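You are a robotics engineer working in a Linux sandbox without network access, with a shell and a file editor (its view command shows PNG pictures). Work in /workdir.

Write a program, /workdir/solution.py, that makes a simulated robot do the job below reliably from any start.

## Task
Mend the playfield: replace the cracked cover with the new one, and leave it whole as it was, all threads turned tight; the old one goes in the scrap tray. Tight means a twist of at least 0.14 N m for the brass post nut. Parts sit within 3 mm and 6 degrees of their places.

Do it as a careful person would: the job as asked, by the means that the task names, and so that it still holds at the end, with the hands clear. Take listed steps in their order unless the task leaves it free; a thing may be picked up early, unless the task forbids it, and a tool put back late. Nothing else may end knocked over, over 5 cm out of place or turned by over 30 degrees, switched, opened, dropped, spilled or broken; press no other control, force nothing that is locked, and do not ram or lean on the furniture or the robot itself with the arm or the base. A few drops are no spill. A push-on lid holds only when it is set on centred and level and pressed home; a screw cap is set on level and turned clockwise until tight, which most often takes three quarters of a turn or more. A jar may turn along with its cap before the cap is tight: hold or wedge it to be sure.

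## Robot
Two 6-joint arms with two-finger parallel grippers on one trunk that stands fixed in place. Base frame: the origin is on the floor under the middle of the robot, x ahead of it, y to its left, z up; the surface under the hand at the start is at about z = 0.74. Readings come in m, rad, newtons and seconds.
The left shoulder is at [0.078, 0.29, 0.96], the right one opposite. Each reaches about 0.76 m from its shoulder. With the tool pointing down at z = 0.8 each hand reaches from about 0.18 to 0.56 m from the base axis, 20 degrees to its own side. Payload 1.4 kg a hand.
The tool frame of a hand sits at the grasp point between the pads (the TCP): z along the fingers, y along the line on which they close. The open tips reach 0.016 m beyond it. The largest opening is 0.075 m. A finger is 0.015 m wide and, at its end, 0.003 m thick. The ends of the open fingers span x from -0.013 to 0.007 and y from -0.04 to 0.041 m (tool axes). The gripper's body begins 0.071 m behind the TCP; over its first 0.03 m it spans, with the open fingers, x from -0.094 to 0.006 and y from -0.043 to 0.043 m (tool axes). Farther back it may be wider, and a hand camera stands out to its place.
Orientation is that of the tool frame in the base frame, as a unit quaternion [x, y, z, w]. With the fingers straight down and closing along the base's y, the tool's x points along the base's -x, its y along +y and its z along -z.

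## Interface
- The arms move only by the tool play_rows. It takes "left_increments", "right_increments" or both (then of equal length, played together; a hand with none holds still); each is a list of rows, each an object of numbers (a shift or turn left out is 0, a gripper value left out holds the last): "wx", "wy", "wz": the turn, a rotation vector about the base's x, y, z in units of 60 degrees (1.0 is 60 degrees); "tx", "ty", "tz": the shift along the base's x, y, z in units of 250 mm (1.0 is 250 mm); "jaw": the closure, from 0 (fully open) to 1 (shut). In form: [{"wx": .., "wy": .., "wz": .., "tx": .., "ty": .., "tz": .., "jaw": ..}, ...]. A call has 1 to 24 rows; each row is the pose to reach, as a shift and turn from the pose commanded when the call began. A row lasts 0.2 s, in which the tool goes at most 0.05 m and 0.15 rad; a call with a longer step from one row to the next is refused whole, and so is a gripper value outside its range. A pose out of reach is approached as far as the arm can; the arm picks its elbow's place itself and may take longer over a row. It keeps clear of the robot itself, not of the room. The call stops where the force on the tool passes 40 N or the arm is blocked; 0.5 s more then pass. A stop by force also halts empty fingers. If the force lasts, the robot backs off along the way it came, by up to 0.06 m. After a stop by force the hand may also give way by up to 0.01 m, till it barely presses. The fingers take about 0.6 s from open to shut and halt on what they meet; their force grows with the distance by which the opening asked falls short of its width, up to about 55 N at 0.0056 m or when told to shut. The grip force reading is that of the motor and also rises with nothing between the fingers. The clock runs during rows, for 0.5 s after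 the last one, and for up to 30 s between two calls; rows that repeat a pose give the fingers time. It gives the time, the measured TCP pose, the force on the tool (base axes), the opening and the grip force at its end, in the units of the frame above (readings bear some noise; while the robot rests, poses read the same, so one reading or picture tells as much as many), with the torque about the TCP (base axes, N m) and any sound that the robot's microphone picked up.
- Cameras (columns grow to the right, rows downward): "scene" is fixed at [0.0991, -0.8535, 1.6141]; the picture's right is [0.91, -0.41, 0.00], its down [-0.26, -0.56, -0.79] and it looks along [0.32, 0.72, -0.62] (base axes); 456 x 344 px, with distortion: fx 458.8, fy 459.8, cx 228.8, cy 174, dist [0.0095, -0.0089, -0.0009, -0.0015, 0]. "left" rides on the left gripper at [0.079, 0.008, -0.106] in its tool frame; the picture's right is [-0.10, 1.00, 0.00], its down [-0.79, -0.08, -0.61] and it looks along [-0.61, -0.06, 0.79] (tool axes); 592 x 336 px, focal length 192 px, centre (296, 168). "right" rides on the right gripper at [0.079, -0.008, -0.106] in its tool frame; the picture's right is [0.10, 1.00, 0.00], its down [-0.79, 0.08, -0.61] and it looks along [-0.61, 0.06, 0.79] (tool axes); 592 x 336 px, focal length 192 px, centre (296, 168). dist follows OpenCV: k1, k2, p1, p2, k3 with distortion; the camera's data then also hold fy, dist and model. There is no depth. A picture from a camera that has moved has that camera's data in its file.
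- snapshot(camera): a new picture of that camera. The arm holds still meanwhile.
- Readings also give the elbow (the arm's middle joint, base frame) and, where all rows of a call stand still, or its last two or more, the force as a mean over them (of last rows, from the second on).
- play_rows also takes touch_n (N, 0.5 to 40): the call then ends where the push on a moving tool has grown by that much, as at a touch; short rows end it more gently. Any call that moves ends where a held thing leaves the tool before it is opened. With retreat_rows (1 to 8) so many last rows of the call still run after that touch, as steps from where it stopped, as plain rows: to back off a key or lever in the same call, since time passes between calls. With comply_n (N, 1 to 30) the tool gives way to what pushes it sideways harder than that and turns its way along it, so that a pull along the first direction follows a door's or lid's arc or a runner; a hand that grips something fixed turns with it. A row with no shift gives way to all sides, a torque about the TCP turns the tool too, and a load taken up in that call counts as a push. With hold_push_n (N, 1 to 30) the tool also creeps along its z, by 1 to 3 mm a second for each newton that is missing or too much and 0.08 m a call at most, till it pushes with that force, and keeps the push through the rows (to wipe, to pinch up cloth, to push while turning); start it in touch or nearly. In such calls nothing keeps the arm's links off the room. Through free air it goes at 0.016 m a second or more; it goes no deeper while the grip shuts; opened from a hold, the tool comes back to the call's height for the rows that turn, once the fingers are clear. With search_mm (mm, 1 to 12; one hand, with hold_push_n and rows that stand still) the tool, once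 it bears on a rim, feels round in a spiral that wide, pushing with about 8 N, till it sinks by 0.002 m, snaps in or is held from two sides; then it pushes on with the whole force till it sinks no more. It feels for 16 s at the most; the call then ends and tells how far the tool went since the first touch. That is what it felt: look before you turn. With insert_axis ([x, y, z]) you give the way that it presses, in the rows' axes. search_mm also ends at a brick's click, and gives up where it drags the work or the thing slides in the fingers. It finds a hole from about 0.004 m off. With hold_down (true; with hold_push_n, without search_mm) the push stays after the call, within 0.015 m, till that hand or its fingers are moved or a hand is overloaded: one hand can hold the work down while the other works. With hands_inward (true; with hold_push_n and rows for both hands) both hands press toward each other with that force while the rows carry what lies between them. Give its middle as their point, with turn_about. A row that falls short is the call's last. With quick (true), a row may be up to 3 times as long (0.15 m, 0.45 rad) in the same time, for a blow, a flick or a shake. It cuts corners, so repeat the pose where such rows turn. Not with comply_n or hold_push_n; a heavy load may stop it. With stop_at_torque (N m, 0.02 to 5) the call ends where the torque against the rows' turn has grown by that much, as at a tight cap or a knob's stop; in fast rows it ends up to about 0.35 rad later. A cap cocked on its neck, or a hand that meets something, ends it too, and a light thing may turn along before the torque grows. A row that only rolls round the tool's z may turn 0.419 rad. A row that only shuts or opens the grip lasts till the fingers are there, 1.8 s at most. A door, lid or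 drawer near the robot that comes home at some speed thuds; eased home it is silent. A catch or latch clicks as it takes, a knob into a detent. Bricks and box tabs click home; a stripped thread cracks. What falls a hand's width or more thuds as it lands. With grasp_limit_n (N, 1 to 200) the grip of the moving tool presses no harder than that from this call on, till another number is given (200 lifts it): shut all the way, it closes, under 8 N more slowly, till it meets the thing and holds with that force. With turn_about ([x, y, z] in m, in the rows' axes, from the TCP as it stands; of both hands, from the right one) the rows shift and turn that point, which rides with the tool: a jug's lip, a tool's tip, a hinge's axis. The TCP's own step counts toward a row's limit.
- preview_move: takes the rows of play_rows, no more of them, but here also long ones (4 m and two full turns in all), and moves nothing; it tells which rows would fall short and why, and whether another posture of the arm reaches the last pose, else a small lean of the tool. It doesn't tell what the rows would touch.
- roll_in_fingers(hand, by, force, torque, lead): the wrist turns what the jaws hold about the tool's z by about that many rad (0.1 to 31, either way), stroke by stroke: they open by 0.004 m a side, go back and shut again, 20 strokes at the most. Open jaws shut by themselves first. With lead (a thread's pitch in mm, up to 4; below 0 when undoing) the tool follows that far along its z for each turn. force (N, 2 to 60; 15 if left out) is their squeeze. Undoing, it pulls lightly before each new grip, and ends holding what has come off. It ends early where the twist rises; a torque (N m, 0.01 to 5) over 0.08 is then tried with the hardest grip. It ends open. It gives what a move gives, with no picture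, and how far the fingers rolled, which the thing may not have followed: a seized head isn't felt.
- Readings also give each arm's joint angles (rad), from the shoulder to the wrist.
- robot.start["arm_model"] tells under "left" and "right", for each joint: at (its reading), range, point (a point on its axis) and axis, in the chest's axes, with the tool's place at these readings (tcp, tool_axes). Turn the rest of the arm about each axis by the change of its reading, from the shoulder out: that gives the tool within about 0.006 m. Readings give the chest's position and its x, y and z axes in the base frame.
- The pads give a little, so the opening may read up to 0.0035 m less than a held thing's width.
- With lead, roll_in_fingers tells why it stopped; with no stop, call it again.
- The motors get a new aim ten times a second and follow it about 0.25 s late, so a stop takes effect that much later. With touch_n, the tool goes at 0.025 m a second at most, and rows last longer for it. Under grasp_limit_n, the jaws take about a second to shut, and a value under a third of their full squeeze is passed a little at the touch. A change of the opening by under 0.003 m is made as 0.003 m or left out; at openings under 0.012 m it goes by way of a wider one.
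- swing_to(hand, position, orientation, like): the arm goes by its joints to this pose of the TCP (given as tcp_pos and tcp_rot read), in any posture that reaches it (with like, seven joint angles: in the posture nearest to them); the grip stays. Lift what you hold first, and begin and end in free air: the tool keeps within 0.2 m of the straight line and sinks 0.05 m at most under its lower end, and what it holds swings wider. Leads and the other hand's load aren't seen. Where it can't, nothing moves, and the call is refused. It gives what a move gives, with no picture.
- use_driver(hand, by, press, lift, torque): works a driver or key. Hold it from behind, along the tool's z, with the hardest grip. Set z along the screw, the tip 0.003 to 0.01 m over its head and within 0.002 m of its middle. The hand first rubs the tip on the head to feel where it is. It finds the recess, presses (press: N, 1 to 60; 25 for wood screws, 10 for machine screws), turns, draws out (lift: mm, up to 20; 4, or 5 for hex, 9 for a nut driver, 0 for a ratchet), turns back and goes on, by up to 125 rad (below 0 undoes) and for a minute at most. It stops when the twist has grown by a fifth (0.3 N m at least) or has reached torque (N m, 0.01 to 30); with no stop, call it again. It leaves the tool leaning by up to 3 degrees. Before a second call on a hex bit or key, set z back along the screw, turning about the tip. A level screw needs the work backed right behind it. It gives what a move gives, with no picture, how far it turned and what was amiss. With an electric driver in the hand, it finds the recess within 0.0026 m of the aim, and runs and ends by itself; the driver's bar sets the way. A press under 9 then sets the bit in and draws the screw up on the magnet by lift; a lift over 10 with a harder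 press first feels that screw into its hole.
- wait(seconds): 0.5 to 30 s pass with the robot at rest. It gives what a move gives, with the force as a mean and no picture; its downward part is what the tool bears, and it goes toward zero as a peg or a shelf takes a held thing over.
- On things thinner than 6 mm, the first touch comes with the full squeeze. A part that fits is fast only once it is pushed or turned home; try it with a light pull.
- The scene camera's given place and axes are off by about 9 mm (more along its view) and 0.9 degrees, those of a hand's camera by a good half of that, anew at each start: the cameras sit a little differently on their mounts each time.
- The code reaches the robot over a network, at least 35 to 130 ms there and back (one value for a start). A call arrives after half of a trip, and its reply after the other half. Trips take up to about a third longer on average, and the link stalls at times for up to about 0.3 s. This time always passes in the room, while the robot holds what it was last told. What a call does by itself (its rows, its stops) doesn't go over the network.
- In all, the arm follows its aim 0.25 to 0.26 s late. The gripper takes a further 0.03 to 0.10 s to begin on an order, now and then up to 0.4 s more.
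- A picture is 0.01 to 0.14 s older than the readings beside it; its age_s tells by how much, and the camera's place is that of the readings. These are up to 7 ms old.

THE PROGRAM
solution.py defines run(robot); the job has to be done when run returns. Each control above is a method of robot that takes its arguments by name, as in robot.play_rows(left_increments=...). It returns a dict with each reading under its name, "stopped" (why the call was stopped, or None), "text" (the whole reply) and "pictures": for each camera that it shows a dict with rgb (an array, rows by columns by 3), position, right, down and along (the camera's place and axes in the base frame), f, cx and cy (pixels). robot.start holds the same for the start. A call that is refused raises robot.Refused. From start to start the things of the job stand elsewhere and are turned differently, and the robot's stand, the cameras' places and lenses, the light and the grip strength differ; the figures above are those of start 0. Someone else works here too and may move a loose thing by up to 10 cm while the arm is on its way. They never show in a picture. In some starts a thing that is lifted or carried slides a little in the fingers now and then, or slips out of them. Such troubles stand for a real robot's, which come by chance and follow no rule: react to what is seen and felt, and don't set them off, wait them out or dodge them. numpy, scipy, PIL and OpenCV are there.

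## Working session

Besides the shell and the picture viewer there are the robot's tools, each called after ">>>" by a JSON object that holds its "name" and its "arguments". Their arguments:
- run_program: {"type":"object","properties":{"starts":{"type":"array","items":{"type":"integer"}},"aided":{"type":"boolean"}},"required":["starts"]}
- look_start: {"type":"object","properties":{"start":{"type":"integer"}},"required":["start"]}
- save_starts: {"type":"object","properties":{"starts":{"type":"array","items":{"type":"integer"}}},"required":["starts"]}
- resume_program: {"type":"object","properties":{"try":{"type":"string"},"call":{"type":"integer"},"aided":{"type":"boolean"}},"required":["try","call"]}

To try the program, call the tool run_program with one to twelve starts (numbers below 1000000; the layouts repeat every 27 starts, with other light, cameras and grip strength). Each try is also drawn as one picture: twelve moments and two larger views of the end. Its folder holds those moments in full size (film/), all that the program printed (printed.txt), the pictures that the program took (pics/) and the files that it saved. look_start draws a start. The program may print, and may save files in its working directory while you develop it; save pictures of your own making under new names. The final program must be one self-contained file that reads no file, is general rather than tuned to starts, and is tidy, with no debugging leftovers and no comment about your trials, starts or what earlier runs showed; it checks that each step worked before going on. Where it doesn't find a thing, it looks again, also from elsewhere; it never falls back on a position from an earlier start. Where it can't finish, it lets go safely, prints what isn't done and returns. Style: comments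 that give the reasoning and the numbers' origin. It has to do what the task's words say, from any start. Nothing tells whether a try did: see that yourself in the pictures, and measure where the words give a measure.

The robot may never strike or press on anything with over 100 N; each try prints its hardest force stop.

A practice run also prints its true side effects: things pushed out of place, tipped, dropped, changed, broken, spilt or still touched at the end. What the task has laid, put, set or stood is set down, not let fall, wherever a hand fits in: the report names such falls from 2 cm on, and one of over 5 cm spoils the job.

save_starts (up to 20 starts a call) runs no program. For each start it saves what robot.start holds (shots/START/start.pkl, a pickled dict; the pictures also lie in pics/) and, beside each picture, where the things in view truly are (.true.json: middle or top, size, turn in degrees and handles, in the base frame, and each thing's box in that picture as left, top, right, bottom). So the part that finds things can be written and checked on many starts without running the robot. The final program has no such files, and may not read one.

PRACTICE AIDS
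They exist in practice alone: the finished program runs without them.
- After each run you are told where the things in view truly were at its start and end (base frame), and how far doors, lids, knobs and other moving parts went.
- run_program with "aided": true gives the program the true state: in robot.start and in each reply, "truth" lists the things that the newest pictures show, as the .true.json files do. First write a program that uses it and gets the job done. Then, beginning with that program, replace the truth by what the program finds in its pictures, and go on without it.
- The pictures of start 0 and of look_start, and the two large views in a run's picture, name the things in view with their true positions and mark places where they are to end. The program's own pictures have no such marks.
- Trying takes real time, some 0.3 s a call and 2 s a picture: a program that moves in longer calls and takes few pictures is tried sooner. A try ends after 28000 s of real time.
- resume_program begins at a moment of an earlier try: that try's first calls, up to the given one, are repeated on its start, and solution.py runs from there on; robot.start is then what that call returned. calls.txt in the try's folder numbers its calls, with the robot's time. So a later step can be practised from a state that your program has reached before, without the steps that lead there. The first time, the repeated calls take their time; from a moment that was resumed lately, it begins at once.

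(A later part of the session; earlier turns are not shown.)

```bash
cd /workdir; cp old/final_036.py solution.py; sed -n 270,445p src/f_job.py
```

```text
        One picture tells neither how high a nut lies nor, for certain, which way up. The views
        have to agree on 80 % of a nut's score, and on a little less with each failed try.
        """
        views = list(self.close_looks(sign))
        score, nut = best_match(judge(views, self.feet(view, view.project(sign))))
        return nut if len(views) > 1 and score > 225 - 8 * self.attempt else None

    def find_nut(self, post):
        """Looks for this stud's nut, starting where it was last seen."""
        near, others = self.seen[post][:3, 3], self.other_nuts(post)
        passed = list(others)
        for view, _ in self.lookouts(near):
            if post in self.parked and find_bore(view, near + BORE, 6 * MM) is not None:
                return self.seen[post]
            self.parked.discard(post)
            eye = view.pose[:3, 3]
            for sign in self.nut_signs(view):
                if all(norm(np.cross(point - eye, unit(sign - eye))) > 0.012 for point in passed):
                    nut = self.inspect(view, sign)
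                    if nut is not None and all(norm(apply(nut, HEAD) - other) > 0.012 for other in others):
                        self.seen[post] = nut
                        return nut
                    passed.append(sign)
        raise Failed("a nut was not found")

    def take_nut(self, post, hands, leans):
        """Takes this stud's nut by its head, in the grip that does most toward standing it upright."""
        nut = self.seen[post]
        square = np.arctan2(nut[1, 2], nut[0, 2]) + np.array([0, np.pi])  # the headings along its axis

        def options():
            for hand, short in itertools.product(hands, (0, 4 * MM)):
                for cost, heading, lean in self.stances(hand, nut[:3, 3], leans, square):
                    grip = loose_grip(nut, heading, lean, short)
                    held = inv(grip) @ nut
                    cost += 100 * short + 4 * abs(held[1, 2])
                    cost += min(tumble_cost(held, after) for after in [lean, *ALL_LEANS[1:]])
                    yield self.merit(hand, grip, NUT_OPENING), cost + self.repeats(grip), hand, heading, lean, short

        def follow(view):
            if post in self.parked:
                bore = find_bore(view, apply(self.seen[post], BORE), 0.01)
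                shift = None if bore is None else bore - apply(nut, BORE)
            else:  # a hand that leans far sees it too flatly to judge its distance: only the sideways shift counts
                score, found = match_nut(self.nut_view(view), [nut], 0.01)[0]
                ray = unit(apply(found, HEAD) - view.pose[:3, 3])
                shift = np.cross(np.cross(ray, gap(found, nut)[:3]), ray) if score > 40 else None
            if shift is None:
                raise Failed("a nut is not where it was")
            self.seen[post] = moved(nut, shift)
            return loose_grip(self.seen[post], *stance)
        plan = best(options())
        if plan is None:
            raise Failed("a nut cannot be reached")
        hand, *stance = plan
        self.tried.append(loose_grip(nut, *stance))
        self.use(hand).travel(raised(self.tried[-1], 0.035), CLEAR, NUT_OPENING)
        view = hand.approach(follow, (0.014, 0), 2 * MM)
        hand.jaws(0, grasp_limit_n=30)
        hand.held, hand.shape = inv(view.tool) @ self.seen[post], NUT
        hand.held[1, 3] -= apply(hand.held, HEAD)[1]  # the jaws have centred it
        if hand.lost_load():
            raise Failed("the fingers missed a nut")
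        self.tried.pop()

    def park_nut(self, post):
        """Stands the held nut on the nearest free parking place. If it cannot be turned upright
        in this grip, it is laid where the hand can take it again at a small lean."""
        hand, others = self.hand, self.other_nuts(post)

        def options(places, leans, again):
            for foot in (self.spot(*place) for place in places):
                if all(norm(foot - other) > 0.04 for other in others):
                    for cost, heading, lean in self.stances(hand, foot, leans):
                        grips = [nut_grip(foot, heading, each) for each in [lean, *again]]
                        cost += tumble_cost(hand.held, lean) + 8 * norm(foot - hand.goal()[:3, 3])
                        yield min(self.merit(hand, grip, NUT_OPENING) for grip in grips), cost, foot, heading, lean
        leans = [np.clip(righting_lean(hand.held), *ALL_LEANS[[0, -1]]), *ALL_LEANS]
        plan = best(options(PARKING, [lean for lean in leans if tumble_cost(hand.held, lean) < 2], []))
        plan = plan or best(options(BENCHES, ALL_LEANS[3:], ALL_LEANS[:1]))
        if plan is None:
            raise Failed("no place was found for a nut")
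        self.seen[post] = raised(self.lower(nut_grip(*plan), plan[0][2] - 2 * MM), 2 * MM)
        hand.release(NUT_OPENING)

    def ready_nut(self, post):
        """Tells whether this stud's nut stands upright on a parking place; if not, brings it a step nearer to that."""
        nut = self.seen[post]
        if tilt_of(nut) < 0.1 and min(norm(self.spot(*place) - nut[:3, 3]) for place in PARKING) < 0.012:
            self.parked.add(post)
        if post not in self.parked:
            self.take_nut(post, self.hands, ALL_LEANS)
            self.park_nut(post)
        return post in self.parked

    def wrench(self, post):
        return Wrench(self.left, apply(self.seat, np.r_[HOLES[post], 0] * MM))

    def nut_on_stud(self, post, wrench, *headings):
        """The nut's rise, with the hand above it at the last heading; or None, once it has been found elsewhere."""
        self.use(self.left)
        self.seen.setdefault(post, frame(None, wrench.foot))
        rise = wrench.look_over(*headings)
        if rise is None and norm(apply(self.find_nut(post), HEAD)[:2] - wrench.foot[:2]) < 6 * MM:
            self.use(self.left)
            return wrench.look_over(*headings) or THREAD / 2
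        return rise

    def take_nut_off(self, post):
        """Done when the nut shows upright on a parking place."""
        if self.hand.held is None:
            wrench = self.wrench(post)
            rise = self.nut_on_stud(post, wrench, wrench.left, wrench.right)
            if rise is None:
                return self.ready_nut(post)
            wrench.undo(np.clip(rise, 0, THREAD))
            self.parked.add(post)
        self.park_nut(post)
        return post in self.parked and find_bore(self.hand.look(), apply(self.seen[post], BORE), 0.01) is not None

    def gauge_nut(self, wrench):
        """Rests the held nut on the cover, 28 mm from the stud toward the middle.

        One picture cannot tell how deep the nut sits in the fingers, but with its height known it can.
        """
        hand = self.hand
        foot = wrench.foot + 0.028 * unit(apply(self.seat, np.r_[HOLES.mean(0), 0] * MM) - wrench.foot)
        heading = np.interp(self.attempt % 3, (-0.3, 3), (wrench.left, wrench.right))
        self.lower(moved(wrench.pose(heading, 0), foot - wrench.foot), foot[2] - 4 * MM)
        view = hand.look(learn=False)
        bore = find_bore(view, foot + BORE, 0.01)
        if bore is None:
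            raise Failed("the nut does not show in the fingers")
        hand.held = inv(view.tool) @ frame(None, bore - BORE)

    def start_nut(self, wrench):
        """Sets the held nut on the stud and turns it till the thread has caught.

        The stud's taper leads it in from 3 mm off; if it misses, it stays up on the tip.
        """
        hand, above = self.hand, STUD_HEIGHT + 5 * MM
        for _ in range(3):
            self.gauge_nut(wrench)
            self.carry(wrench.pose(wrench.left, above))
            hand.approach(lambda view: wrench.pose(wrench.left, above), (), 1.2 * MM)
            hand.nudge((THREAD - 3 * MM - above) * UP, 3 * MM, rest=1)
            if wrench.rise_of_held() < (THREAD + STUD_HEIGHT) / 2 and wrench.catches():
                return True
        return False

    def put_nut_on(self, post):
        """Done when the nut has been seen to run down its stud and has been felt to be tight."""
        wrench = self.wrench(post)
        if self.hand.held is not None:
            self.park_nut(post)
        rise = self.nut_on_stud(post, wrench, wrench.right, wrench.left)
        if rise is None:
            if not self.ready_nut(post):
                return False
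            self.take_nut(post, [self.left], [wrench.lean])
            caught = self.start_nut(wrench)
        else:
            wrench.straddle(wrench.left, THREAD - 3 * MM)
            caught = wrench.catches()
            if not caught:
                self.hand.held, self.hand.shape = inv(wrench.pose(0, 0)) @ frame(None, wrench.foot), NUT
        if not caught:
            raise Failed("a nut's thread does not catch")
        wrench.run_down()
        rise = wrench.look_over(wrench.right, wrench.left)
        if rise is not None and rise > THREAD / 2:
            wrench.look_over(wrench.left, wrench.right)
            wrench.undo(rise)
            raise Failed("a nut sticks on its thread")
        wrench.tighten()
```

```bash
cd /workdir; cat dev/e20.py; cat mk.sh; cat dev/sub.py; ls runs | tail -40; cat dev/tc4.sh; cat dev/show.py
```

```text
# repeated injected drops of the old cover on its way from the seat to the tray
RNG=[None]; _move=Hand.move
class Done(Exception): pass
def drop(job,target):
    far=RNG[0].uniform(.025,.085)
    def move(self,*poses,**k):
        Hand.move=_move; poses=[p for p in poses if norm(gap(p,poses[0])[:2])<far]
        _move(self,*poses,step=.015,rest=0); note('DROP',infield(self.pose()@self.held))
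        self.play([self.aim]*2,self.opening()+.010); self.jaws(0); self.jaws(0)
    Hand.move=move
    job.carry(raised(target,.04))
def exp(robot):
    job=Job(robot); job.survey(); job.find_parts(); out=[]; T=[None]
    for post in (NEAR,FAR): job.achieve(lambda: job.take_nut_off(post),post)
    RNG[0]=np.random.default_rng(int(robot.start['left_tcp_pos'][0]*1e5)); first=[None]
    def take():
        if job.hand.held is None:
            try: cover=job.find_cover(OLD_COVER,job.seen['old'][:3,3])
            except Failed: out.append('NF'); raise Done
            if first[0] is None: first[0]=cover
            job.seen['old']=job.seat if job.seated(cover,2) else cover; job.take_cover('old',OLD_COVER,job.beds())
        T[0]=job.aim_cover('old',job.beds()); return T[0] is not None
    try:
        if not job.achieve(take,'old'): raise Done
        for k in range(5):
            try: drop(job,T[0])
            except Failed: job.recover('old')
            first[0]=None; ok=job.achieve(take,'old')
            out.append('%s t%.0f:%s w%.0f|'%(infield(first[0]).astype(int).tolist(),np.degrees(tilt_of(first[0])),job.attempt if ok else 'FAIL',job.hand.opening()/MM))
            if not ok: break
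            if k<4:
                c=raised(job.seat,.02)@(FACE_DOWN if job.seen['old'][2,2]<0 else np.eye(4))
                c=max((c@frame(rot(a*UP))@inv(job.hand.held) for a in (0,np.pi)),key=lambda p:min(job.hand.room(p),.1))
                try: job.carry(c)
                except Failed:
                    out.append('real'); job.recover('old')
                    if not job.achieve(take,'old'): out.append('FAIL'); break
    except Done: pass
    print(' '.join(out).replace(', ',','))
def run(robot):
    try: exp(Spy(robot))
    except Exception: _print(traceback.format_exc()[-350:])
    dump()
QUIET=True
#!/bin/bash
cat src/[a-y]_*.py dev/dbg.py $@ > solution.py; python3 -m py_compile solution.py
def sub(p,*pairs):
    p='/workdir/'+p; s=open(p).read()
    for a,b in pairs:
        assert s.count(a)==1,(p,a,s.count(a))
        s=s.replace(a,b)
    open(p,'w').write(s)
def between(p,a,b,new):
    p='/workdir/'+p; s=open(p).read(); i=s.index(a); j=s.index(b,i) if b else len(s)
    open(p,'w').write(s[:i]+new+s[j:])
031_start310
031_start321
032_start324
032_start325
032_start327
032_start330
032_start331
032_start334
032_start336
032_start337
033_start337
034_start324
034_start325
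034_start327
034_start330
034_start331
034_start334
034_start336
035_start402
036_start403
036_start404
036_start405
036_start406
036_start408
036_start411
036_start412
036_start414
036_start415
036_start418
036_start421
036_start429
037_start429
038_start429
039_start403
039_start404
039_start405
039_start408
039_start411
039_start415
039_start418
#!/bin/bash
grep -v "no anchor\|>>\|calibrate\|tray\|held \(True\|False\)\|changed by as much" runs/$1/trace.txt | awk -F'[][ ]' -v a=$2 -v b=$3 '$2>=a && $2<=b' | sed 's/ t[0-9]*\] */] /; s/Trying again: //; s/approach.*\(\[[^[]*\]\)$/ap \1/; s/  */ /g; s/the fingers did not fit round a cover/nofit/; s/the \(left\|right\) hand does not get to its place/noplace/' | cut -c1-${4:-110} | tr '\n' ';'; echo
# usage: show.py run cols scale crop call...   (looks nearest to these calls; a:b = range)
exec(open('/workdir/dev/lib.py').read())
L=pickle.load(open(glob.glob(f'/workdir/runs/{sys.argv[1]}/log.pkl')[0],'rb'))
sel=[]
for a in sys.argv[5:]:
    if ':' in a: lo,hi=map(int,a.split(':')); sel+=[l for l in L if lo<=l['call']<=hi]
    else: sel.append(min(L,key=lambda l:abs(l['call']-int(a))))
ims=[(cv2.imdecode(l['rgb'],1) if l['rgb'].ndim<3 else l['rgb'])[...,::-1].copy() for l in sel]
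if sys.argv[4]!='-':
    x0,y0,x1,y1=map(int,sys.argv[4].split(',')); ims=[i[y0:y1,x0:x1] for i in ims]
mont(ims,'/workdir/v/a.png',int(sys.argv[2]),float(sys.argv[3]),[l['call'] for l in sel])
```

```bash
cd /workdir; cat src/d_hand.py
```

```text
# ---------------------------------------------------------------- the hands

def trunk_gap(T):
    """How far the gripper's body stays from x = 0.155 m, about where preview_move sees the trunk in its way."""
    return apply(T, BODY)[:, 0].min() - 0.155


class ArmErrors:
    """Learns where a tool truly is for a read pose, from pictures of the playfield.

    Most of the error is an offset in each joint and a sag that grows with the lever of the
    hand's weight. A shift and a turn take up how far the playfield's assumed place is off,
    and a smooth local term (a Gaussian process) whatever is left.
    """

    # How large each may be: 2 to 6 degrees at the tool in all, and 2 cm for the scene camera (from the task).
    SPREAD = np.r_[np.radians([1.5, 1.5, 1.5, 3, 3, 3]), np.radians([3, 3, 3]), 0.02, 0.02, 0.004, np.radians(2)]
    LOCAL = np.repeat([1.0 * MM, np.radians(0.35)], 3)
    PLAY = np.radians(0.12)  # play in each gear, which changes from one move to the next

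    def __init__(self, linkage):
        self.linkage = linkage
        self.values = np.zeros(len(self.SPREAD))
        self.reads, self.trues, self.noises = [], [], []
        self.weights = np.zeros((0, 6))

    def _model(self, read):
        """The true pose by the joint model, and its slope in the model's values."""
        _, axes, points = self.linkage.posture(read)
        J = self.linkage.jacobian(read)
        levers = J[2, 1:4]
        turns = self.values[:6] + np.r_[0, self.values[6:9] * levers, 0, 0]
        middle = np.array([0.45, 0.1, 0.0])
        T = read
        for axis, point, turn in [*zip(axes[::-1], points[::-1], turns[::-1]), (UP, middle, self.values[12])]:
            R = rot(axis * turn)
            T = frame(R, point - R @ point) @ T
        slope = np.c_[J, J[:, 1:4] * levers, np.eye(6, 3), np.r_[np.cross(UP, read[:3, 3] - middle), UP]]
        return moved(T, self.values[9:12]), slope

    def _nearness(self, read):
        """Poses count as alike within about 8 cm and 0.5 rad."""
        reads = np.array(self.reads).reshape(-1, 4, 4)
        shift = ((reads[:, :3, 3] - read[:3, 3]) ** 2).sum(1) / 0.08 ** 2
        turn = ((reads[:, :3, :3] - read[:3, :3]) ** 2).sum((1, 2)) / 2 / 0.5 ** 2
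        return np.exp(-0.5 * (shift + turn))

    def learn(self, read, true, covariance):
        alike = np.flatnonzero(self._nearness(read) > 0.98)
        if len(alike) >= 3 or len(self.reads) >= 70:  # keeps the sums small and the samples spread
            drop = alike[0] if len(alike) else 0
            del self.reads[drop], self.trues[drop], self.noises[drop]
        J = self.linkage.jacobian(read)
        self.reads.append(read)
        self.trues.append(true)
        self.noises.append(covariance + self.PLAY ** 2 * J @ J.T + np.diag((0.2 * self.LOCAL) ** 2))
        C = np.kron(np.array([self._nearness(r) for r in self.reads]), np.diag(self.LOCAL ** 2))
        for k, noise in enumerate(self.noises):
            C[6 * k:6 * k + 6, 6 * k:6 * k + 6] += noise
        for _ in range(2):
            poses, slopes = zip(*map(self._model, self.reads))
            B = np.vstack(slopes)
            error = np.concatenate([gap(a, b) for a, b in zip(self.trues, poses)]) + B @ self.values
            solved = np.linalg.solve(C + (B * self.SPREAD ** 2) @ B.T, error)
            self.values = self.SPREAD ** 2 * (B.T @ solved)
        self.weights = solved.reshape(-1, 6) * self.LOCAL ** 2

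    def true(self, read):
        return moved(self._model(read)[0], self._nearness(read) @ self.weights)

    def read(self, true):
        read = true
        for _ in range(3):
            read = moved(read, gap(true, self.true(read)))
        return read


class Hand:
    """One arm with its gripper and camera. Poses handed to it are true poses in the room."""

    def __init__(self, robot, side):
        self.robot, self.side, self.reply = robot, side, robot.start
        self.linkage = Linkage(robot.start, side)
        self.errors = ArmErrors(self.linkage)
        self.aim = self.reading()  # the pose last commanded; rows count from it
        self.given_mount = inv(self.aim) @ View(robot.start["pictures"][side]).pose
        self.mount = self.given_mount  # the camera's frame in the tool's
        self.field = None  # the playfield's pose, once known
        self.held, self.shape = None, None  # a carried thing's frame in the tool's, and its solid

    # -- readings

    def reading(self):
        R = Rotation.from_quat(self.reply[self.side + "_tcp_rot"]).as_matrix()
        return frame(R, self.reply[self.side + "_tcp_pos"])

    def pose(self):
        return self.errors.true(self.reading())

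    def goal(self):
        """The true pose that the last command asks for."""
        return self.errors.true(self.aim)

    def opening(self):
        return self.reply[self.side + "_width"]

    def lag(self):
        """How far the tool is from its command: some 2 mm in free air, and 1 mm more for each 3 N of push."""
        return norm(gap(self.reading(), self.aim)[:3])

    def twist(self):
        return self.reply[self.side + "_torque"][2]

    def room(self, *poses):
        """The least angle that these poses leave to a joint's end; 1 cm to the trunk counts as 0.05 rad."""
        reads = [moved(T, gap(T, self.errors.true(T))) for T in poses]
        return min(self.linkage.room(*reads), 5 * trunk_gap(reads[0]))

    def laden(self, T):
        """Points on the gripper and on what it carries, with the tool at T."""
        return apply(T, np.vstack([apply(self.held, self.shape), finger_points(self.opening()), BODY]))

    def bottom(self, T):
        return self.laden(T)[:, 2].min()

    def lost_load(self):
        """The thinnest thing to be carried is a nut, 14 mm from face to face."""
        return self.held is not None and (self.opening() < 8 * MM or "left the tool" in str(self.reply["stopped"]))

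    # -- moving

    def play(self, aims, openings=None, **options):
        """One row for each read pose in aims. Tells whether they were all within reach."""
        openings = openings if isinstance(openings, list) else [openings] * len(aims)
        for first in range(0, len(aims), 24):
            rows = []
            for aim, opening in zip(aims[first:first + 24], openings[first:]):
                d = gap(aim, self.aim) / np.repeat([0.25, np.pi / 3], 3)  # the rows' units
                rows.append(dict(zip(("tx", "ty", "tz", "wx", "wy", "wz"), d.tolist())))
                if opening is not None:
                    rows[-1]["jaw"] = float(np.clip(1 - opening / FULL_OPENING, 0, 1))
            try:
                self.reply = self.robot.play_rows(**{self.side + "_increments": rows}, **options)
            except self.robot.Refused as refusal:
                raise Failed(f"a move was refused: {refusal}")
            short = "out of reach" in self.reply["text"]
            self.aim = self.reading() if short or self.reply["stopped"] else aim  # as the robot does
            if self.lost_load():
                raise Failed(f"the {self.side} hand lost what it held")
            if short:
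                return False
            if self.reply["stopped"] and "touch_n" not in options:
                raise Failed(f"the {self.side} arm stopped: {self.reply['stopped']}")
        return True

    def line(self, start, end, step):
        """Poses after start up to end, within the limits of a row (0.05 m, 0.15 rad).

        The heading goes the way round that the wrist can, which may be the longer one.
        """
        swing = self.linkage.heading(end) - self.linkage.heading(start)
        rest = gap(moved(end, np.r_[0, 0, 0, -swing * UP]), start)
        n = int(max(1, np.ceil(norm(rest[:3]) / step), np.ceil(np.hypot(norm(rest[3:]), swing) / 0.133)))
        return [moved(moved(start, rest * k / n), np.r_[0, 0, 0, swing * k / n * UP]) for k in range(1, n + 1)]

    def move(self, *poses, step=0.03, opening=None, rest=1):
        """Goes through these poses in straight lines; rest more rows let the arm settle at the last."""
        aims = [self.aim]
        for pose in poses:
            aims += self.line(aims[-1], self.errors.read(pose), step)
        way = [moved(aim, [max(0, 0.01 - trunk_gap(aim)), 0, 0]) for aim in aims[1:-1]]  # bows round the trunk
        return self.play(way + aims[-1:] * (1 + rest), opening)

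    def nudge(self, d, step=0.03, opening=None, rest=0, **options):
        """Shifts, and perhaps turns, the command by d."""
        start, d = self.aim, np.asarray(d, float)
        aims = self.line(start, moved(start, d), step)
        self.play(aims + aims[-1:] * rest, opening, **options)
        if "on the row's line" in str(self.reply["stopped"]):  # a touch leaves the command abreast of the tool
            self.aim = moved(start, d * np.clip(gap(self.reading(), start)[:3] @ d[:3] / (d[:3] @ d[:3]), 0, 1))

    def eased(self, T):
        """T, tipped toward or away from the arm as little as leaves its joints some room."""
        side = rot(self.linkage.outward(T[:3, 3]) * UP)[:, 1]
        tipped = (moved(T, np.r_[0, 0, 0, side * angle]) for angle in sorted(np.arange(-6, 7) * 0.1, key=abs))
        return max(tipped, key=lambda pose: min(self.linkage.room(self.errors.read(pose)), 0.08))

    def travel(self, target, height, opening=None, step=0.03):
        """Goes up to this height at least, over, and down to target."""
        for _ in range(3):  # a stretch out of reach on the way only breaks off the call
            start = self.goal()
            low = norm((target - start)[:2, 3]) < 0.015  # a shift on the spot needs no lift
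            ends = [T if low else raised(T, max(0, height - T[2, 3])) for T in (start, target)]
            way = [T for T in self.line(*ends, step)[:-1] if self.linkage.room(self.errors.read(T)) < 0.05]
            way = way if low else [ends[0], *way, ends[1]]
            if self.room(start) < 0:  # from a joint's end, the first row has to lead away from it
                way.insert(0, start)
            if self.move(*map(self.eased, way), target, opening=opening, step=step) and self.lag() < 0.01:
                return
            self.aim = self.reading()  # after a pose out of reach, the robot may have counted from another one
        if norm(gap(target, self.pose())[:3]) > 0.02:
            raise Failed(f"a place is out of the {self.side} arm's reach")

    def jaws(self, opening, **options):
        self.play([self.aim], opening, **options)

    def release(self, opening):
        """Opens, and rises till the tips are well above a nut."""
        self.held = self.shape = None
        self.jaws(opening)
        self.nudge(0.035 * UP, 0.012)

    def approach(self, find, heights, tolerance):
        """Steers by pictures to the pose find(view), by way of these heights above it.

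        Each step is the error that one picture shows, so the arm's sag and the camera's own
        errors drop out. The gears' play of about 2 mm may call for a few last corrections;
        a joint that breaks free overshoots, so these go only part of the way. After a descent
        the tips may be on the ground, so the corrections then sink by 3 mm (8 N) at most.
        """
        for height in heights:
            view = self.look()
            self.nudge(gap(raised(find(view), height), view.tool), 0.012, rest=1, touch_n=15)
        floor = self.aim[2, 3] - (3 * MM if heights else 0.02)
        for last in (False, False, False, False, True):
            view = self.look(learn=not heights)
            error = gap(find(view), view.tool)
            step = 0.7 * (error if norm(error[3:]) > 0.015 else error[:3])
            step[2] = max(step[2], floor - self.aim[2, 3])
            there = norm(error[:2]) < tolerance and abs(step[2]) < 1.4 * MM and norm(error[3:]) < 0.02
            if there or last or self.lag() > 8 * MM:
                break
            self.nudge(step, 0.012, rest=1)
        if norm(error[:3]) > tolerance + 4 * MM:
            raise Failed(f"the {self.side} hand does not get to its place")
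        return view

    # -- seeing

    def calibrate(self, pictures):
        """Finds the camera's true mount from the open fingers; in the mean of several
        pictures the background blurs away and the fingers stay."""
        view = View(dict(pictures[0], rgb=np.mean([p["rgb"] for p in pictures], axis=0)))
        fit = fit_outline(view, inv(self.given_mount), finger_outline(self.given_mount[:3, 3]),
                          (22, 8, 4, 2), (5 * MM, np.radians(0.5)))
        if fit is None or fit.count < 50:
            return False
        self.mount = inv(fit.pose)
        return True

    def view(self, picture):
        """A picture of this hand's camera, posed by the readings and the learnt errors."""
        view = View(picture)
        view.read = view.pose @ inv(self.given_mount)
        view.pose = self.errors.true(view.read) @ self.mount
        return view.without(view.pose @ inv(self.mount), gripper_solids(self.opening()))

    def past_load(self, view):
        """The view with the carried thing blanked out."""
        return view if self.held is None else view.without(view.pose @ inv(self.mount) @ self.held, [self.shape])

    def anchor(self, view, learn=True):
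        """Sets the camera's pose by the playfield, where enough of it shows."""
        guess, known = inv(view.pose) @ self.field, len(self.errors.reads) >= 3
        if not self.errors.reads:  # an arm that has learnt nothing may be centimetres off
            _, found = best_match(locate(view, PLAYFIELD, self.field, 0.1, 3 * MM, 60))
            if found is None:
                return
            guess = inv(view.pose) @ found
        fit = fit_outline(self.past_load(view), guess, PLAYFIELD, (10 if known else 20, 5, 3, 2),
                          (3 * MM, np.radians(1)) if known else (0.02, 0.1), inv(self.mount)[:3, 3])
        if fit is None or fit.count < 60 or fit.share < 0.4:
            return
        view.pose, view.fix = self.field @ inv(fit.pose), fit
        if learn:
            R = np.kron(np.eye(2), view.pose[:3, :3])
            self.errors.learn(view.read, view.pose @ inv(self.mount), R @ fit.covariance @ R.T)

    def look(self, learn=True):
        """A new picture. Learn only in free air: a push bends the arm unseen by its readings."""
        view = self.view(self.robot.snapshot(camera=self.side)["pictures"][self.side])
        self.anchor(view, learn and self.lag() < 5 * MM)
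        view.tool = view.pose @ inv(self.mount)
        return view
```

```bash
cd /workdir; for s in 403 408; do echo == $s; cat runs/039_start$s/printed.txt; done; for s in 405 418 415; do echo == $s; cat runs/039_start$s/printed.txt; done; grep -n "DROP" runs/039_start405/trace.txt; cat dev/dbg.py | head -80
```

```text
== 403
[286] [24,-3,20] t15:0 w42| [49,3,15] t16:0 w45| [10,0,18] t31:2 w32| [0,8,24] t19:1 w32| [13,2,18] t13:0 w42|
== 408
[272] [49,19,2] t0:0 w37| [17,-4,20] t16:FAIL w45|
== 405
[328] [42,6,16] t16:0 w49| [18,-7,21] t17:1 w32| [40,10,15] t16:0 w49| [7,15,15] t26:FAIL w0|
== 418
[570] [17,-5,20] t16:1 w32| [17,-2,20] t16:0 w43| [13,5,18] t13:1 w32| [32,10,16] t16:0 w44| [-1,-12,9] t37:FAIL w0|
== 415
[437] [16,-2,21] t16:2 w48| [9,7,24] t31:3 w42| NF
24:[135 t333] DROP [39.  2. 43.]
28:[152 t372] DROP [12.  4. 64.]
35:[185 t463] DROP [33.  3. 47.]
39:[202 t501] DROP [ 1.  4. 64.]
work=run


import pickle, time, traceback
np.set_printoptions(precision=1, suppress=True, linewidth=170)
LOG=[]; TAG=['']; CALLS=[0,0]; TRACE=[]; JOB=[None]
def fmt(x):
    if isinstance(x,(float,np.floating)): return '%.3f'%x
    return str(x)
def note(*a): TRACE.append('[%d t%.0f] '%tuple(CALLS)+' '.join(map(fmt,a)))
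_print=print
def print(*a,**k):
    note('**',*a)
    if not (QUIET and a[0]=='Trying again:'): _print('[%d]'%CALLS[0],*[str(x)[:170] for x in a],**k)
QUIET=False
_look=Hand.look
def _l(self,learn=True):
    v=_look(self,learn)
    LOG.append(dict(lag=gap(self.reading(),self.aim),learn=learn,side=self.side,t=self.reply['time'],rgb=cv2.imencode('.png',v.rgb.astype(np.uint8))[1],pose=v.pose,tool=v.tool,read=v.read,mount=self.mount,field=self.field,w=self.opening(),truth=getattr(self.robot,'truth',None),held=self.held,shape=self.shape,cam=dict(f=v.focal[0],fy=v.focal[1],cx=v.centre[0]+.5,cy=v.centre[1]+.5),call=CALLS[0],n=v.fix.count if v.fix else 0,tag=TAG[0],seen=dict(JOB[0].seen)))
    if not v.fix: note('  (no anchor)')
    return v
Hand.look=_l
def dump():
    pickle.dump(LOG,open('log.pkl','wb')); open('trace.txt','w').write('\n'.join(TRACE)+'\n'); pickle.dump(STATES,open('states.pkl','wb'))
class Spy:
    def __init__(s,r): s._r=r; s.start=r.start; s.Refused=r.Refused; s.truth=r.start.get('truth'); s.stale=False
    def __getattr__(s,n):
        f=getattr(s._r,n)
        def g(**k):
            r=f(**k); CALLS[0]+=1; CALLS[1]=r.get('time',CALLS[1])
            if r.get('stopped') or 'out of reach' in r['text'] or 'sound' in r['text']: note('!!',n,[l[5:220] for l in r['text'].split('\n') if not l.startswith(('left_','right_','time','chest')) and 'joints allow' not in l])
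            if r.get('truth'): s.truth=r['truth']
            if n=='snapshot': s.stale=False
            if 'truth' in r: s.stale=not r['truth']
            return r
        return g
def infield(T): return (apply(inv(JOB[0].field),T[:3,3] if np.ndim(T)==2 else T)/MM).round(0)
def show(r):
    if isinstance(r,np.ndarray) and r.shape==(4,4): return '%s tilt %.0f'%(infield(r),np.degrees(tilt_of(r)))
    if isinstance(r,float): return '%.1fmm'%(r*1e3)
    return r if isinstance(r,(bool,np.bool_,type(None))) else ''
def trace(cls,*names,enter=False):
    for n in names:
        def mk(f,n):
            def g(self,*a,**k):
                if enter: TAG[0]=n; note('>>',n,*[x for x in a if isinstance(x,(int,str))])
                r=f(self,*a,**k)
                if not enter: note('  ',n,show(r))
                return r
            return g
        setattr(cls,n,mk(getattr(cls,n),n))
def after(cls,n,fn):
    f=getattr(cls,n)
    def g(self,*a,**k):
        r=f(self,*a,**k); fn(self,r,*a); return r
    setattr(cls,n,g)
trace(Job,'survey','find_parts','take_nut_off','scrap_old_cover','fit_new_cover','put_nut_on','retighten',enter=True)
trace(Job,'find_nut','ready_nut','lower')
def tnuts(job):
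    T=job.robot.truth or []
    oc=[t for t in T if t['name']=='cracked cover']
    if not hasattr(job,'W') and oc: job.W=job.seat@inv(level([*oc[0]['centre'][:2],.796],np.radians(oc[0]['yaw'])))
    if not hasattr(job,'W'): return []
    if job.robot.stale: return 'stale'
    return [(infield(apply(job.W,t['centre'])).tolist(),round(t['tilt'])) for t in T if t['name']=='brass post nut' and job.within(apply(job.W,t['centre']))]
after(Job,'find_parts',lambda s,r,*a: tnuts(s))
after(Job,'nut_signs',lambda s,r,*a: note('   signs',[infield(x).tolist() for x in r],'true',tnuts(s)))
SC=[]
_bm=best_match
def best_match(m):
    r=_bm(m); SC.append(r[0]); return r
after(Job,'inspect',lambda s,r,*a: note('   inspect',infield(a[1]),'->',r is not None and (infield(apply(r,HEAD)).tolist(),round(np.degrees(tilt_of(r)))),'score %.0f'%SC[-1],'true',tnuts(s)))
after(Job,'park_nut',lambda s,r,*a: note('   park_nut',show(s.seen[a[0]]),'lean %.0f'%np.degrees(np.arccos(-s.hand.pose()[2,2]))))
trace(Wrench,'look_over','catches','rise_of_held')
after(Job,'gauge_nut',lambda s,r,*a: note('   gauge',s.hand.held[:3,3]/MM))
after(Job,'__init__',lambda s,r,*a: JOB.__setitem__(0,s))
after(Wrench,'__init__',lambda s,r,*a: note('   wrench',np.degrees([s.lean,s.right,s.left])))
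after(Wrench,'drag',lambda s,r,*a: note('   drag',r[0],'w',s.hand.opening()))
after(Hand,'calibrate',lambda s,r,*a: note('   calibrate',r,gap(s.mount,s.given_mount)[:3]/MM))
after(Job,'take_nut',lambda s,r,*a: note('   take_nut',s.hand.side,'lean %.0f'%np.degrees(np.arccos(-s.hand.pose()[2,2])),'rights %.0f'%np.degrees(righting_lean(s.hand.held)),'held',s.hand.held[:3,3]/MM,'w',s.hand.opening()))
```

```bash
cd /workdir; dev/tc4.sh 039_start405 200 330 130; echo; grep -n DROP runs/039_start418/trace.txt; dev/tc4.sh 039_start418 440 520 130; sed -n 80,120p dev/dbg.py; cat src/b_models.py | sed -n 1,140p
```

```text
[200] take_cover right lean 16 held [-20.1 -11.7 15.2] w 0.049;[202] DROP [ 1. 4. 64.];[214] ap [-4.3 -6.1 -4.4];[214] ** noplace;[229] ap [-0.7 -0.5 -3.7];[231] !! play_rows ['ed in row 5 (left hand): the held thing left the tool; the commanded pose is now the measured one'];[231] ** the left hand lost what it held;[244] ap [-3.3 -7.7 -4.6];[244] ** noplace;[254] ap [-4.3 -6.2 -5.4];[254] ** noplace;[266] ap [-1.7 -6.4 -4.2];[266] DRAG [ 2. 19. 14.] [18. 36.] right;[268] ** nofit;[278] ap [-4.1 -4.4 -4.6];[278] DRAG [ 2. 18. 15.] [18. 36.] right;[280] ** nofit;[290] ap [-3.6 -7. -4.5];[290] ** noplace;[304] ap [-3. -6.8 -2.8];[304] DRAG [ 3. 18. 16.] [18. 36.] right;[306] ** nofit;[318] ap [-4. -6.9 -3.4];[318] ** noplace;[328] ap [-2.8 -5.8 -5.4];[328] ** noplace;[328] ** [42,6,16] t16:0 w49| [18,-7,21] t17:1 w32| [40,10,15] t16:0 w49| [7,15,15] t26:FAIL w0|;

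24:[149 t356] DROP [23.  4. 57.]
31:[180 t447] DROP [24.  3. 58.]
45:[222 t584] DROP [-1.  5. 57.]
52:[253 t676] DROP [32.  5. 44.]
56:[270 t717] DROP [-13.   6.  57.]
[464] ap [-3.8 0.5 -2.7];[464] DRAG [-10. 10. 10.] [18. 36.] right;[466] ** nofit;[478] ap [-3.7 0.6 -2.7];[478] DRAG [-10. 10. 10.] [18. 36.] right;[480] ** nofit;[512] ap [-4.2 0.9 -2.6];[512] DRAG [-10. 11. 10.] [18. 36.] right;[514] ** nofit;
after(Job,'take_nut',lambda s,r,*a: note('   take_nut',s.hand.side,'lean %.0f'%np.degrees(np.arccos(-s.hand.pose()[2,2])),'rights %.0f'%np.degrees(righting_lean(s.hand.held)),'held',s.hand.held[:3,3]/MM,'w',s.hand.opening()))
after(Job,'take_cover',lambda s,r,*a: note('   take_cover',s.hand.side,'lean %.0f'%np.degrees(np.arccos(-s.hand.pose()[2,2])),'held',s.hand.held[:3,3]/MM,'w',s.hand.opening()))
after(Job,'tray_in',lambda s,r,*a: note('   tray',r is not None and (infield(r),round(np.degrees(yaw_of(inv(s.field)@r)))%180)))
after(Job,'see_held',lambda s,r,*a: note('   held',r,s.hand.held[:3,3]/MM,np.degrees(rotvec(s.hand.held[:3,:3]))))
_ap=Hand.approach
def _a(s,find,h,tol):
    E=[]
    def f(v):
        T=find(v); E.append(gap(T,v.tool)[:3]/MM); return T
    try: return _ap(s,f,h,tol)
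    finally: note('   approach',*E)
Hand.approach=_a
_cu=Wrench.comes_up
PULLS=[]
def _c(s):
    z=s.hand.reading()[2,3]; r=_cu(s); PULLS.append(round(float(s.hand.reading()[2,3]-z)*1e3,1))
    if r or TAG[0]=='put_nut_on': note('   pulls',len(PULLS),PULLS[-4:],max(PULLS[:-1],default=0)); PULLS.clear()
    return r
Wrench.comes_up=_c
STATES={}
def pack(job):
    hs=[({k:v for k,v in h.__dict__.items() if k not in ('robot','linkage','errors')},dict(h.linkage.__dict__),{k:v for k,v in h.errors.__dict__.items() if k!='linkage'}) for h in job.hands]
    for h in hs: h[0]['reply']={k:v for k,v in h[0]['reply'].items() if k not in('pictures','truth','arm_model')}
    return pickle.dumps(dict(hands=hs,hand=job.hands.index(job.hand),rest={k:v for k,v in job.__dict__.items() if k not in('robot','hands','left','right','hand','room')},hulls={k:[h.points for h in v] for k,v in job.room.hulls.items()},call=CALLS[0]))
def unpack(blob,robot):
    S=pickle.loads(blob); job=Job.__new__(Job); job.robot=robot; hs=[]
    for a,b,c in S['hands']:
        h=Hand.__new__(Hand); h.__dict__.update(a); h.robot=robot; h.linkage=Linkage.__new__(Linkage); h.linkage.__dict__.update(b)
        h.errors=ArmErrors(h.linkage); h.errors.__dict__.update(c); hs.append(h)
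    job.hands=job.left,job.right=tuple(hs); job.hand=hs[S['hand']]; job.__dict__.update(S['rest']); job.room=Room()
    for k,v in S['hulls'].items(): job.room.put(k,np.eye(4),v)
    JOB[0]=job; CALLS[0]=S['call']; return job
_ach=Job.achieve
def _ac(s,step,thing=None):
    def st():
        STATES[CALLS[0]]=pack(s); return step()
    return _ach(s,st,thing)
Job.achieve=_ac
_nu=Hand.nudge
def _dr(s,cover,_f=Job.drag_cover):
    def nu(h,d,*a,**k):
# ---------------------------------------------------------------- what the things look like
# Shapes are in mm, measured from close pictures of the parts. Only the ratio of the two
# colours at an edge is used, which shade and colour cast leave as it is.

COLOURS = dict(cream=(225, 205, 140), ivory=(250, 245, 205), blue=(25, 55, 165), red=(200, 35, 35),
               green=(55, 115, 70), black=(35, 33, 35), table=(105, 110, 120), wood=(150, 110, 60),
               white=(230, 230, 230), yellowed=(150, 120, 50), moss=(65, 80, 50), rust=(110, 55, 28),
               orange=(200, 90, 20))
OPPONENTS = np.array([[0.2, 0.2, 0.2], [1, -1, 0], [0.5, 0.5, -1]], np.float32)


def tone(rgb):
    """Log brightness, red against green, yellow against blue; the 20 tames the grain in the dark."""
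    return np.log(np.asarray(rgb, np.float32) + 20) @ OPPONENTS.T


class Outline:
    """Points on a thing's visible edges, each with a normal, a tangent and the step in tone across it."""

    def __init__(self):
        self.points, self.normals, self.tangents, self.steps = (np.zeros((0, 3)) for _ in range(4))
        self.face = np.zeros(0)  # 1: shows only while the side face below it does, -1: only while not
        self.solids = []  # corner points of convex parts that can hide the edges

    def add(self, points, normals, inside, outside, face=0, tangents=None):
        n = len(points)
        normals = np.broadcast_to(normals, (n, 3))
        tangents = np.cross(UP, normals) if tangents is None else np.broadcast_to(tangents, (n, 3))
        self.points = np.vstack([self.points, points * MM])
        self.normals = np.vstack([self.normals, normals])
        self.tangents = np.vstack([self.tangents, tangents])
        self.steps = np.vstack([self.steps, np.tile(tone(COLOURS[outside]) - tone(COLOURS[inside]), (n, 1))])
        self.face = np.r_[self.face, np.full(n, face)]

    def line(self, a, b, left, right, trim=1.5, face=0):
        a, b = np.array([*a, 0.0]), np.array([*b, 0.0])
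        length, d = norm(b - a), unit(b - a)
        along = np.linspace(trim, length - trim, max(3, round(length / 3)))
        self.add(a + along[:, None] * d, [d[1], -d[0], 0], left, right, face)

    def polygon(self, corners, inside, outside):
        for a, b in zip(corners, corners[1:] + corners[:1]):
            self.line(a, b, inside, outside, trim=3)

    def arc(self, centre, radii, span, inside, outside, n):
        rx, ry = np.broadcast_to(radii, 2)
        t = np.radians(span[0] + (span[1] - span[0]) * (np.arange(n) + 0.5) / n)
        self.add(np.c_[centre[0] + rx * np.cos(t), centre[1] + ry * np.sin(t), 0 * t],
                 unit(np.c_[ry * np.cos(t), rx * np.sin(t), 0 * t]), inside, outside)

    def rounded(self, corners, radius, inside, outside):
        """The line at this distance round a polygon whose corners run anticlockwise."""
        corners = np.array(corners, float)
        after = np.roll(corners, -1, axis=0)
        normals = unit((after - corners)[:, ::-1] * [1, -1])
        angles = np.degrees(np.arctan2(normals[:, 1], normals[:, 0]))
        for k, (a, b, normal) in enumerate(zip(corners, after, normals)):
            self.line(a + radius * normal, b + radius * normal, inside, outside)
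            turn = (angles[k] - angles[k - 1]) % 360
            self.arc(a, radius, (angles[k] - turn, angles[k]), inside, outside, round(turn / 20))

    def diamond(self, x, y, w, h, inside, outside):
        self.polygon([(x, y + h), (x - w, y), (x, y - h), (x + w, y)], inside, outside)

    def heart(self, x, y, sx, sy, inside, outside, first=0.75, n=10):
        """The usual heart curve without its cusps; with sy below 0 it is a spade's blade."""
        def curve(t):
            return np.c_[x + sx * 16 * np.sin(t) ** 3,
                         y + sy * (13 * np.cos(t) - 5 * np.cos(2 * t) - 2 * np.cos(3 * t) - np.cos(4 * t)), 0 * t]
        t = np.linspace(first, 2.4, n)
        t = np.r_[t, -t]
        self.add(curve(t), unit(np.cross(UP, curve(t + 1e-3) - curve(t))) * np.sign(sy), inside, outside)


def prism(centres, radius, z0, z1):
    """Corner points (m) of an upright prism round some circles (mm)."""
    t = np.arange(12) * np.pi / 6
    ring = np.concatenate([np.add(c, radius * np.c_[np.cos(t), np.sin(t)]) for c in centres])
    return np.vstack([np.c_[ring, np.full(len(ring), z)] for z in (z0, z1)]) * MM


def corners(x, y):
    return np.array([(-x, -y), (x, -y), (x, y), (-x, y)])


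# The cover's frame: the middle of its top face, y toward its narrow end.
HOLES = np.array([(-18.0, 54.0), (-18.0, -30.0), (18.0, -54.0)])  # far stud, plain pin, near stud
COVER_RIM, COVER_THICK = 11.5, 3 * MM  # its edge runs this far (mm) round the holes
# The playfield's frame: the middle of its top face, x away from the blue band.
FIELD_TOP = TABLE + 24 * MM
SEAT = np.array([-35.0, 6.0, 32.0])  # the fitted cover's frame in it
POSTS = HOLES + SEAT[:2]
FAR, NEAR = 0, 2
COVER_TOP, REST_TOP, TRAY_FLOOR = FIELD_TOP + SEAT[2] * MM, TABLE + 14 * MM, TABLE + 4 * MM
PITCH, THREAD = 0.8 * MM, 4.8 * MM  # an M5 thread, which a nut leaves after six turns
STUD_HEIGHT = 10 * MM  # the studs' tapered tips stand this far above the cover

# Convex solids, as points on their edges. A nut's frame is the middle of its underside; its bore shows
# as a black dot a little below its top face. The tray's is the middle of its floor.
NUT, BORE = np.vstack([prism([(0, 0)], 10, 4, 14), prism([(0, 0)], 5.5, 0, 4)]), 13.2 * MM * UP
HEAD = 9 * MM * UP  # the middle of its knurled head
COVER = prism(np.vstack(np.linspace(HOLES, np.roll(HOLES, 1, axis=0), 5, endpoint=False)), COVER_RIM, -3, 0)
REST = prism(corners(38, 34) + (-6, -7), 2, -17, -3)  # in the frame of the cover that lies on it
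RAILS = [prism(corners(39, 5) + (-6, y), 1, -17, -3) for y in (23, -37)]
PLATE = prism(corners(39, 35) + (-6, -7), 1, -17, -13)  # what joins them
TRAY = np.vstack([prism(corners(45, 75), *part) for part in ((10, 18, 21), (7, -3, 18))])
TRAY_WALLS = [prism(corners(51, 81)[[k - 1, k]], 4, -4, 21) for k in range(4)]
# In the playfield's frame: its slab, the leaflet that stands behind it, the posts with their rubber, and the flipper.
SLAB = prism(corners(109, 84), 1, -24, 0)
LEAFLET = np.vstack([prism([(-210, y), (210, y)], 1, z - 4, z) for y, z in ((148, -20), (338, -20), (282, 242))])
FITTINGS = [prism(POSTS, 13, 0, 32), np.vstack([prism([(28, -36)], 14, 0, 18), prism([(90, -60)], 8, 0, 18)])]
STUDS = {post: prism([POSTS[post]], 11, 30, 47) for post in (FAR, NEAR)}  # with their nuts
RIM, FACE, HOLE = 1, 2, 3  # the kinds of surface on a nut


def nut_parts(eye):
    """(solid, kind) of a nut's parts from back to front, as seen from this height (mm) in its frame."""
    def part(radius, z0, z1, kind):
        return prism([(0, 0)], radius, z0, z1), kind
    collar, head = part(6, 0, 4, RIM), part(10, 4, 14, RIM)
    if eye > 4:
        return [collar, head] + [part(10, 14, 14, FACE), part(2.5, 13.6, 13.6, HOLE)] * bool(eye > 14)
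    return [head, part(10, 4, 4, FACE), collar] + [part(6, 0, 0, FACE), part(2.5, 0.4, 0.4, HOLE)] * bool(eye < 0)


def playfield_outline():
    """Its rim, the coloured bands, the green ring and the card suits."""
    o = Outline()
    rim = [((-81, 85), (-110, 85), "blue"), ((-110, 85), (-110, -85), "blue"), ((-110, -85), (-81, -85), "blue"),
           ((-79, -85), (-5, -85), "red"), ((6, -85), (110, -85), "cream"), ((110, -85), (110, -21), "cream"),
           ((110, -2), (110, 85), "ivory"), ((110, 85), (41, 85), "ivory"), ((17, 85), (-79, 85), "cream")]
    for a, b, colour in rim:
        o.line(a, b, colour, "table", face=-1)
        if colour in ("blue", "red"):  # cream is too like the wooden side to be told from it
            o.line(a, b, colour, "wood", face=1)
    o.line((-79.3, -47), (-79.3, 85), "blue", "cream")
    o.line((-79.3, -47.7), (-0.4, -85), "cream", "red", trim=5)
    o.arc((93.6, 53.7), (82.5, 74.2), (157, 280), "green", "cream", 55)
    o.arc((93.7, 53.7), (66.3, 57.9), (150, 282), "ivory", "green", 48)
    for y in (60.3, 26.1, -8.05):
```

```bash
cd /workdir; python3 dev/show.py 039_start405 2 1.0 - 205 262 ; cp v/a.png v/b.png; python3 dev/show.py 039_start418 2 1.0 - 455 461; python3 -c "
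import cv2,numpy as np
a=cv2.imread('v/b.png'); b=cv2.imread('v/a.png'); cv2.imwrite('v/a.png',np.vstack([a,b]))"; dev/tc4.sh 039_start418 268 470 130; sed -n 120,140p dev/dbg.py
```

```text
[268] take_cover right lean 11 held [-4.8 -8.9 6.5] w 0.044;[270] DROP [-13. 6. 57.];[286] ap [ 0.4 -2.7 -19.5];[286] ** noplace;[336] ap [0.3 0.6 0.7];[337] ** the fingers missed a cover;[351] ap [ 0.5 -1.6 -23.5];[351] ** noplace;[362] ap [-8.5 -0.3 -8.5];[362] ** noplace;[376] ap [-4.9 0.5 -2.7];[376] DRAG [-10. 9. 9.] [ 8. 39.] right;[378] ** nofit;[410] ap [-5.3 0.7 -1.8];[410] DRAG [-10. 10. 10.] [18. 36.] right;[412] ** nofit;[464] ap [-3.8 0.5 -2.7];[464] DRAG [-10. 10. 10.] [18. 36.] right;[466] ** nofit;
    def nu(h,d,*a,**k):
        if k.get('touch_n')==20: note('   DRAG',infield(cover),(s.field[:3,:3].T@d/MM).round(0)[:2],h.side)
        return _nu(h,d,*a,**k)
    Hand.nudge=nu
    try: _f(s,cover)
    finally: Hand.nudge=_nu
Job.drag_cover=_dr
def _yw(s,T): return round(np.degrees(yaw_of(inv(s.field)@T)))
after(Job,'find_new_cover',lambda s,r,*a: note('   new',s.hand.side,LOG[-1]['n'],show(s.seen['new']),_yw(s,s.seen['new']),'rest',('rest' in s.seen) and (show(s.seen['rest']),_yw(s,s.seen['rest']))))
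```

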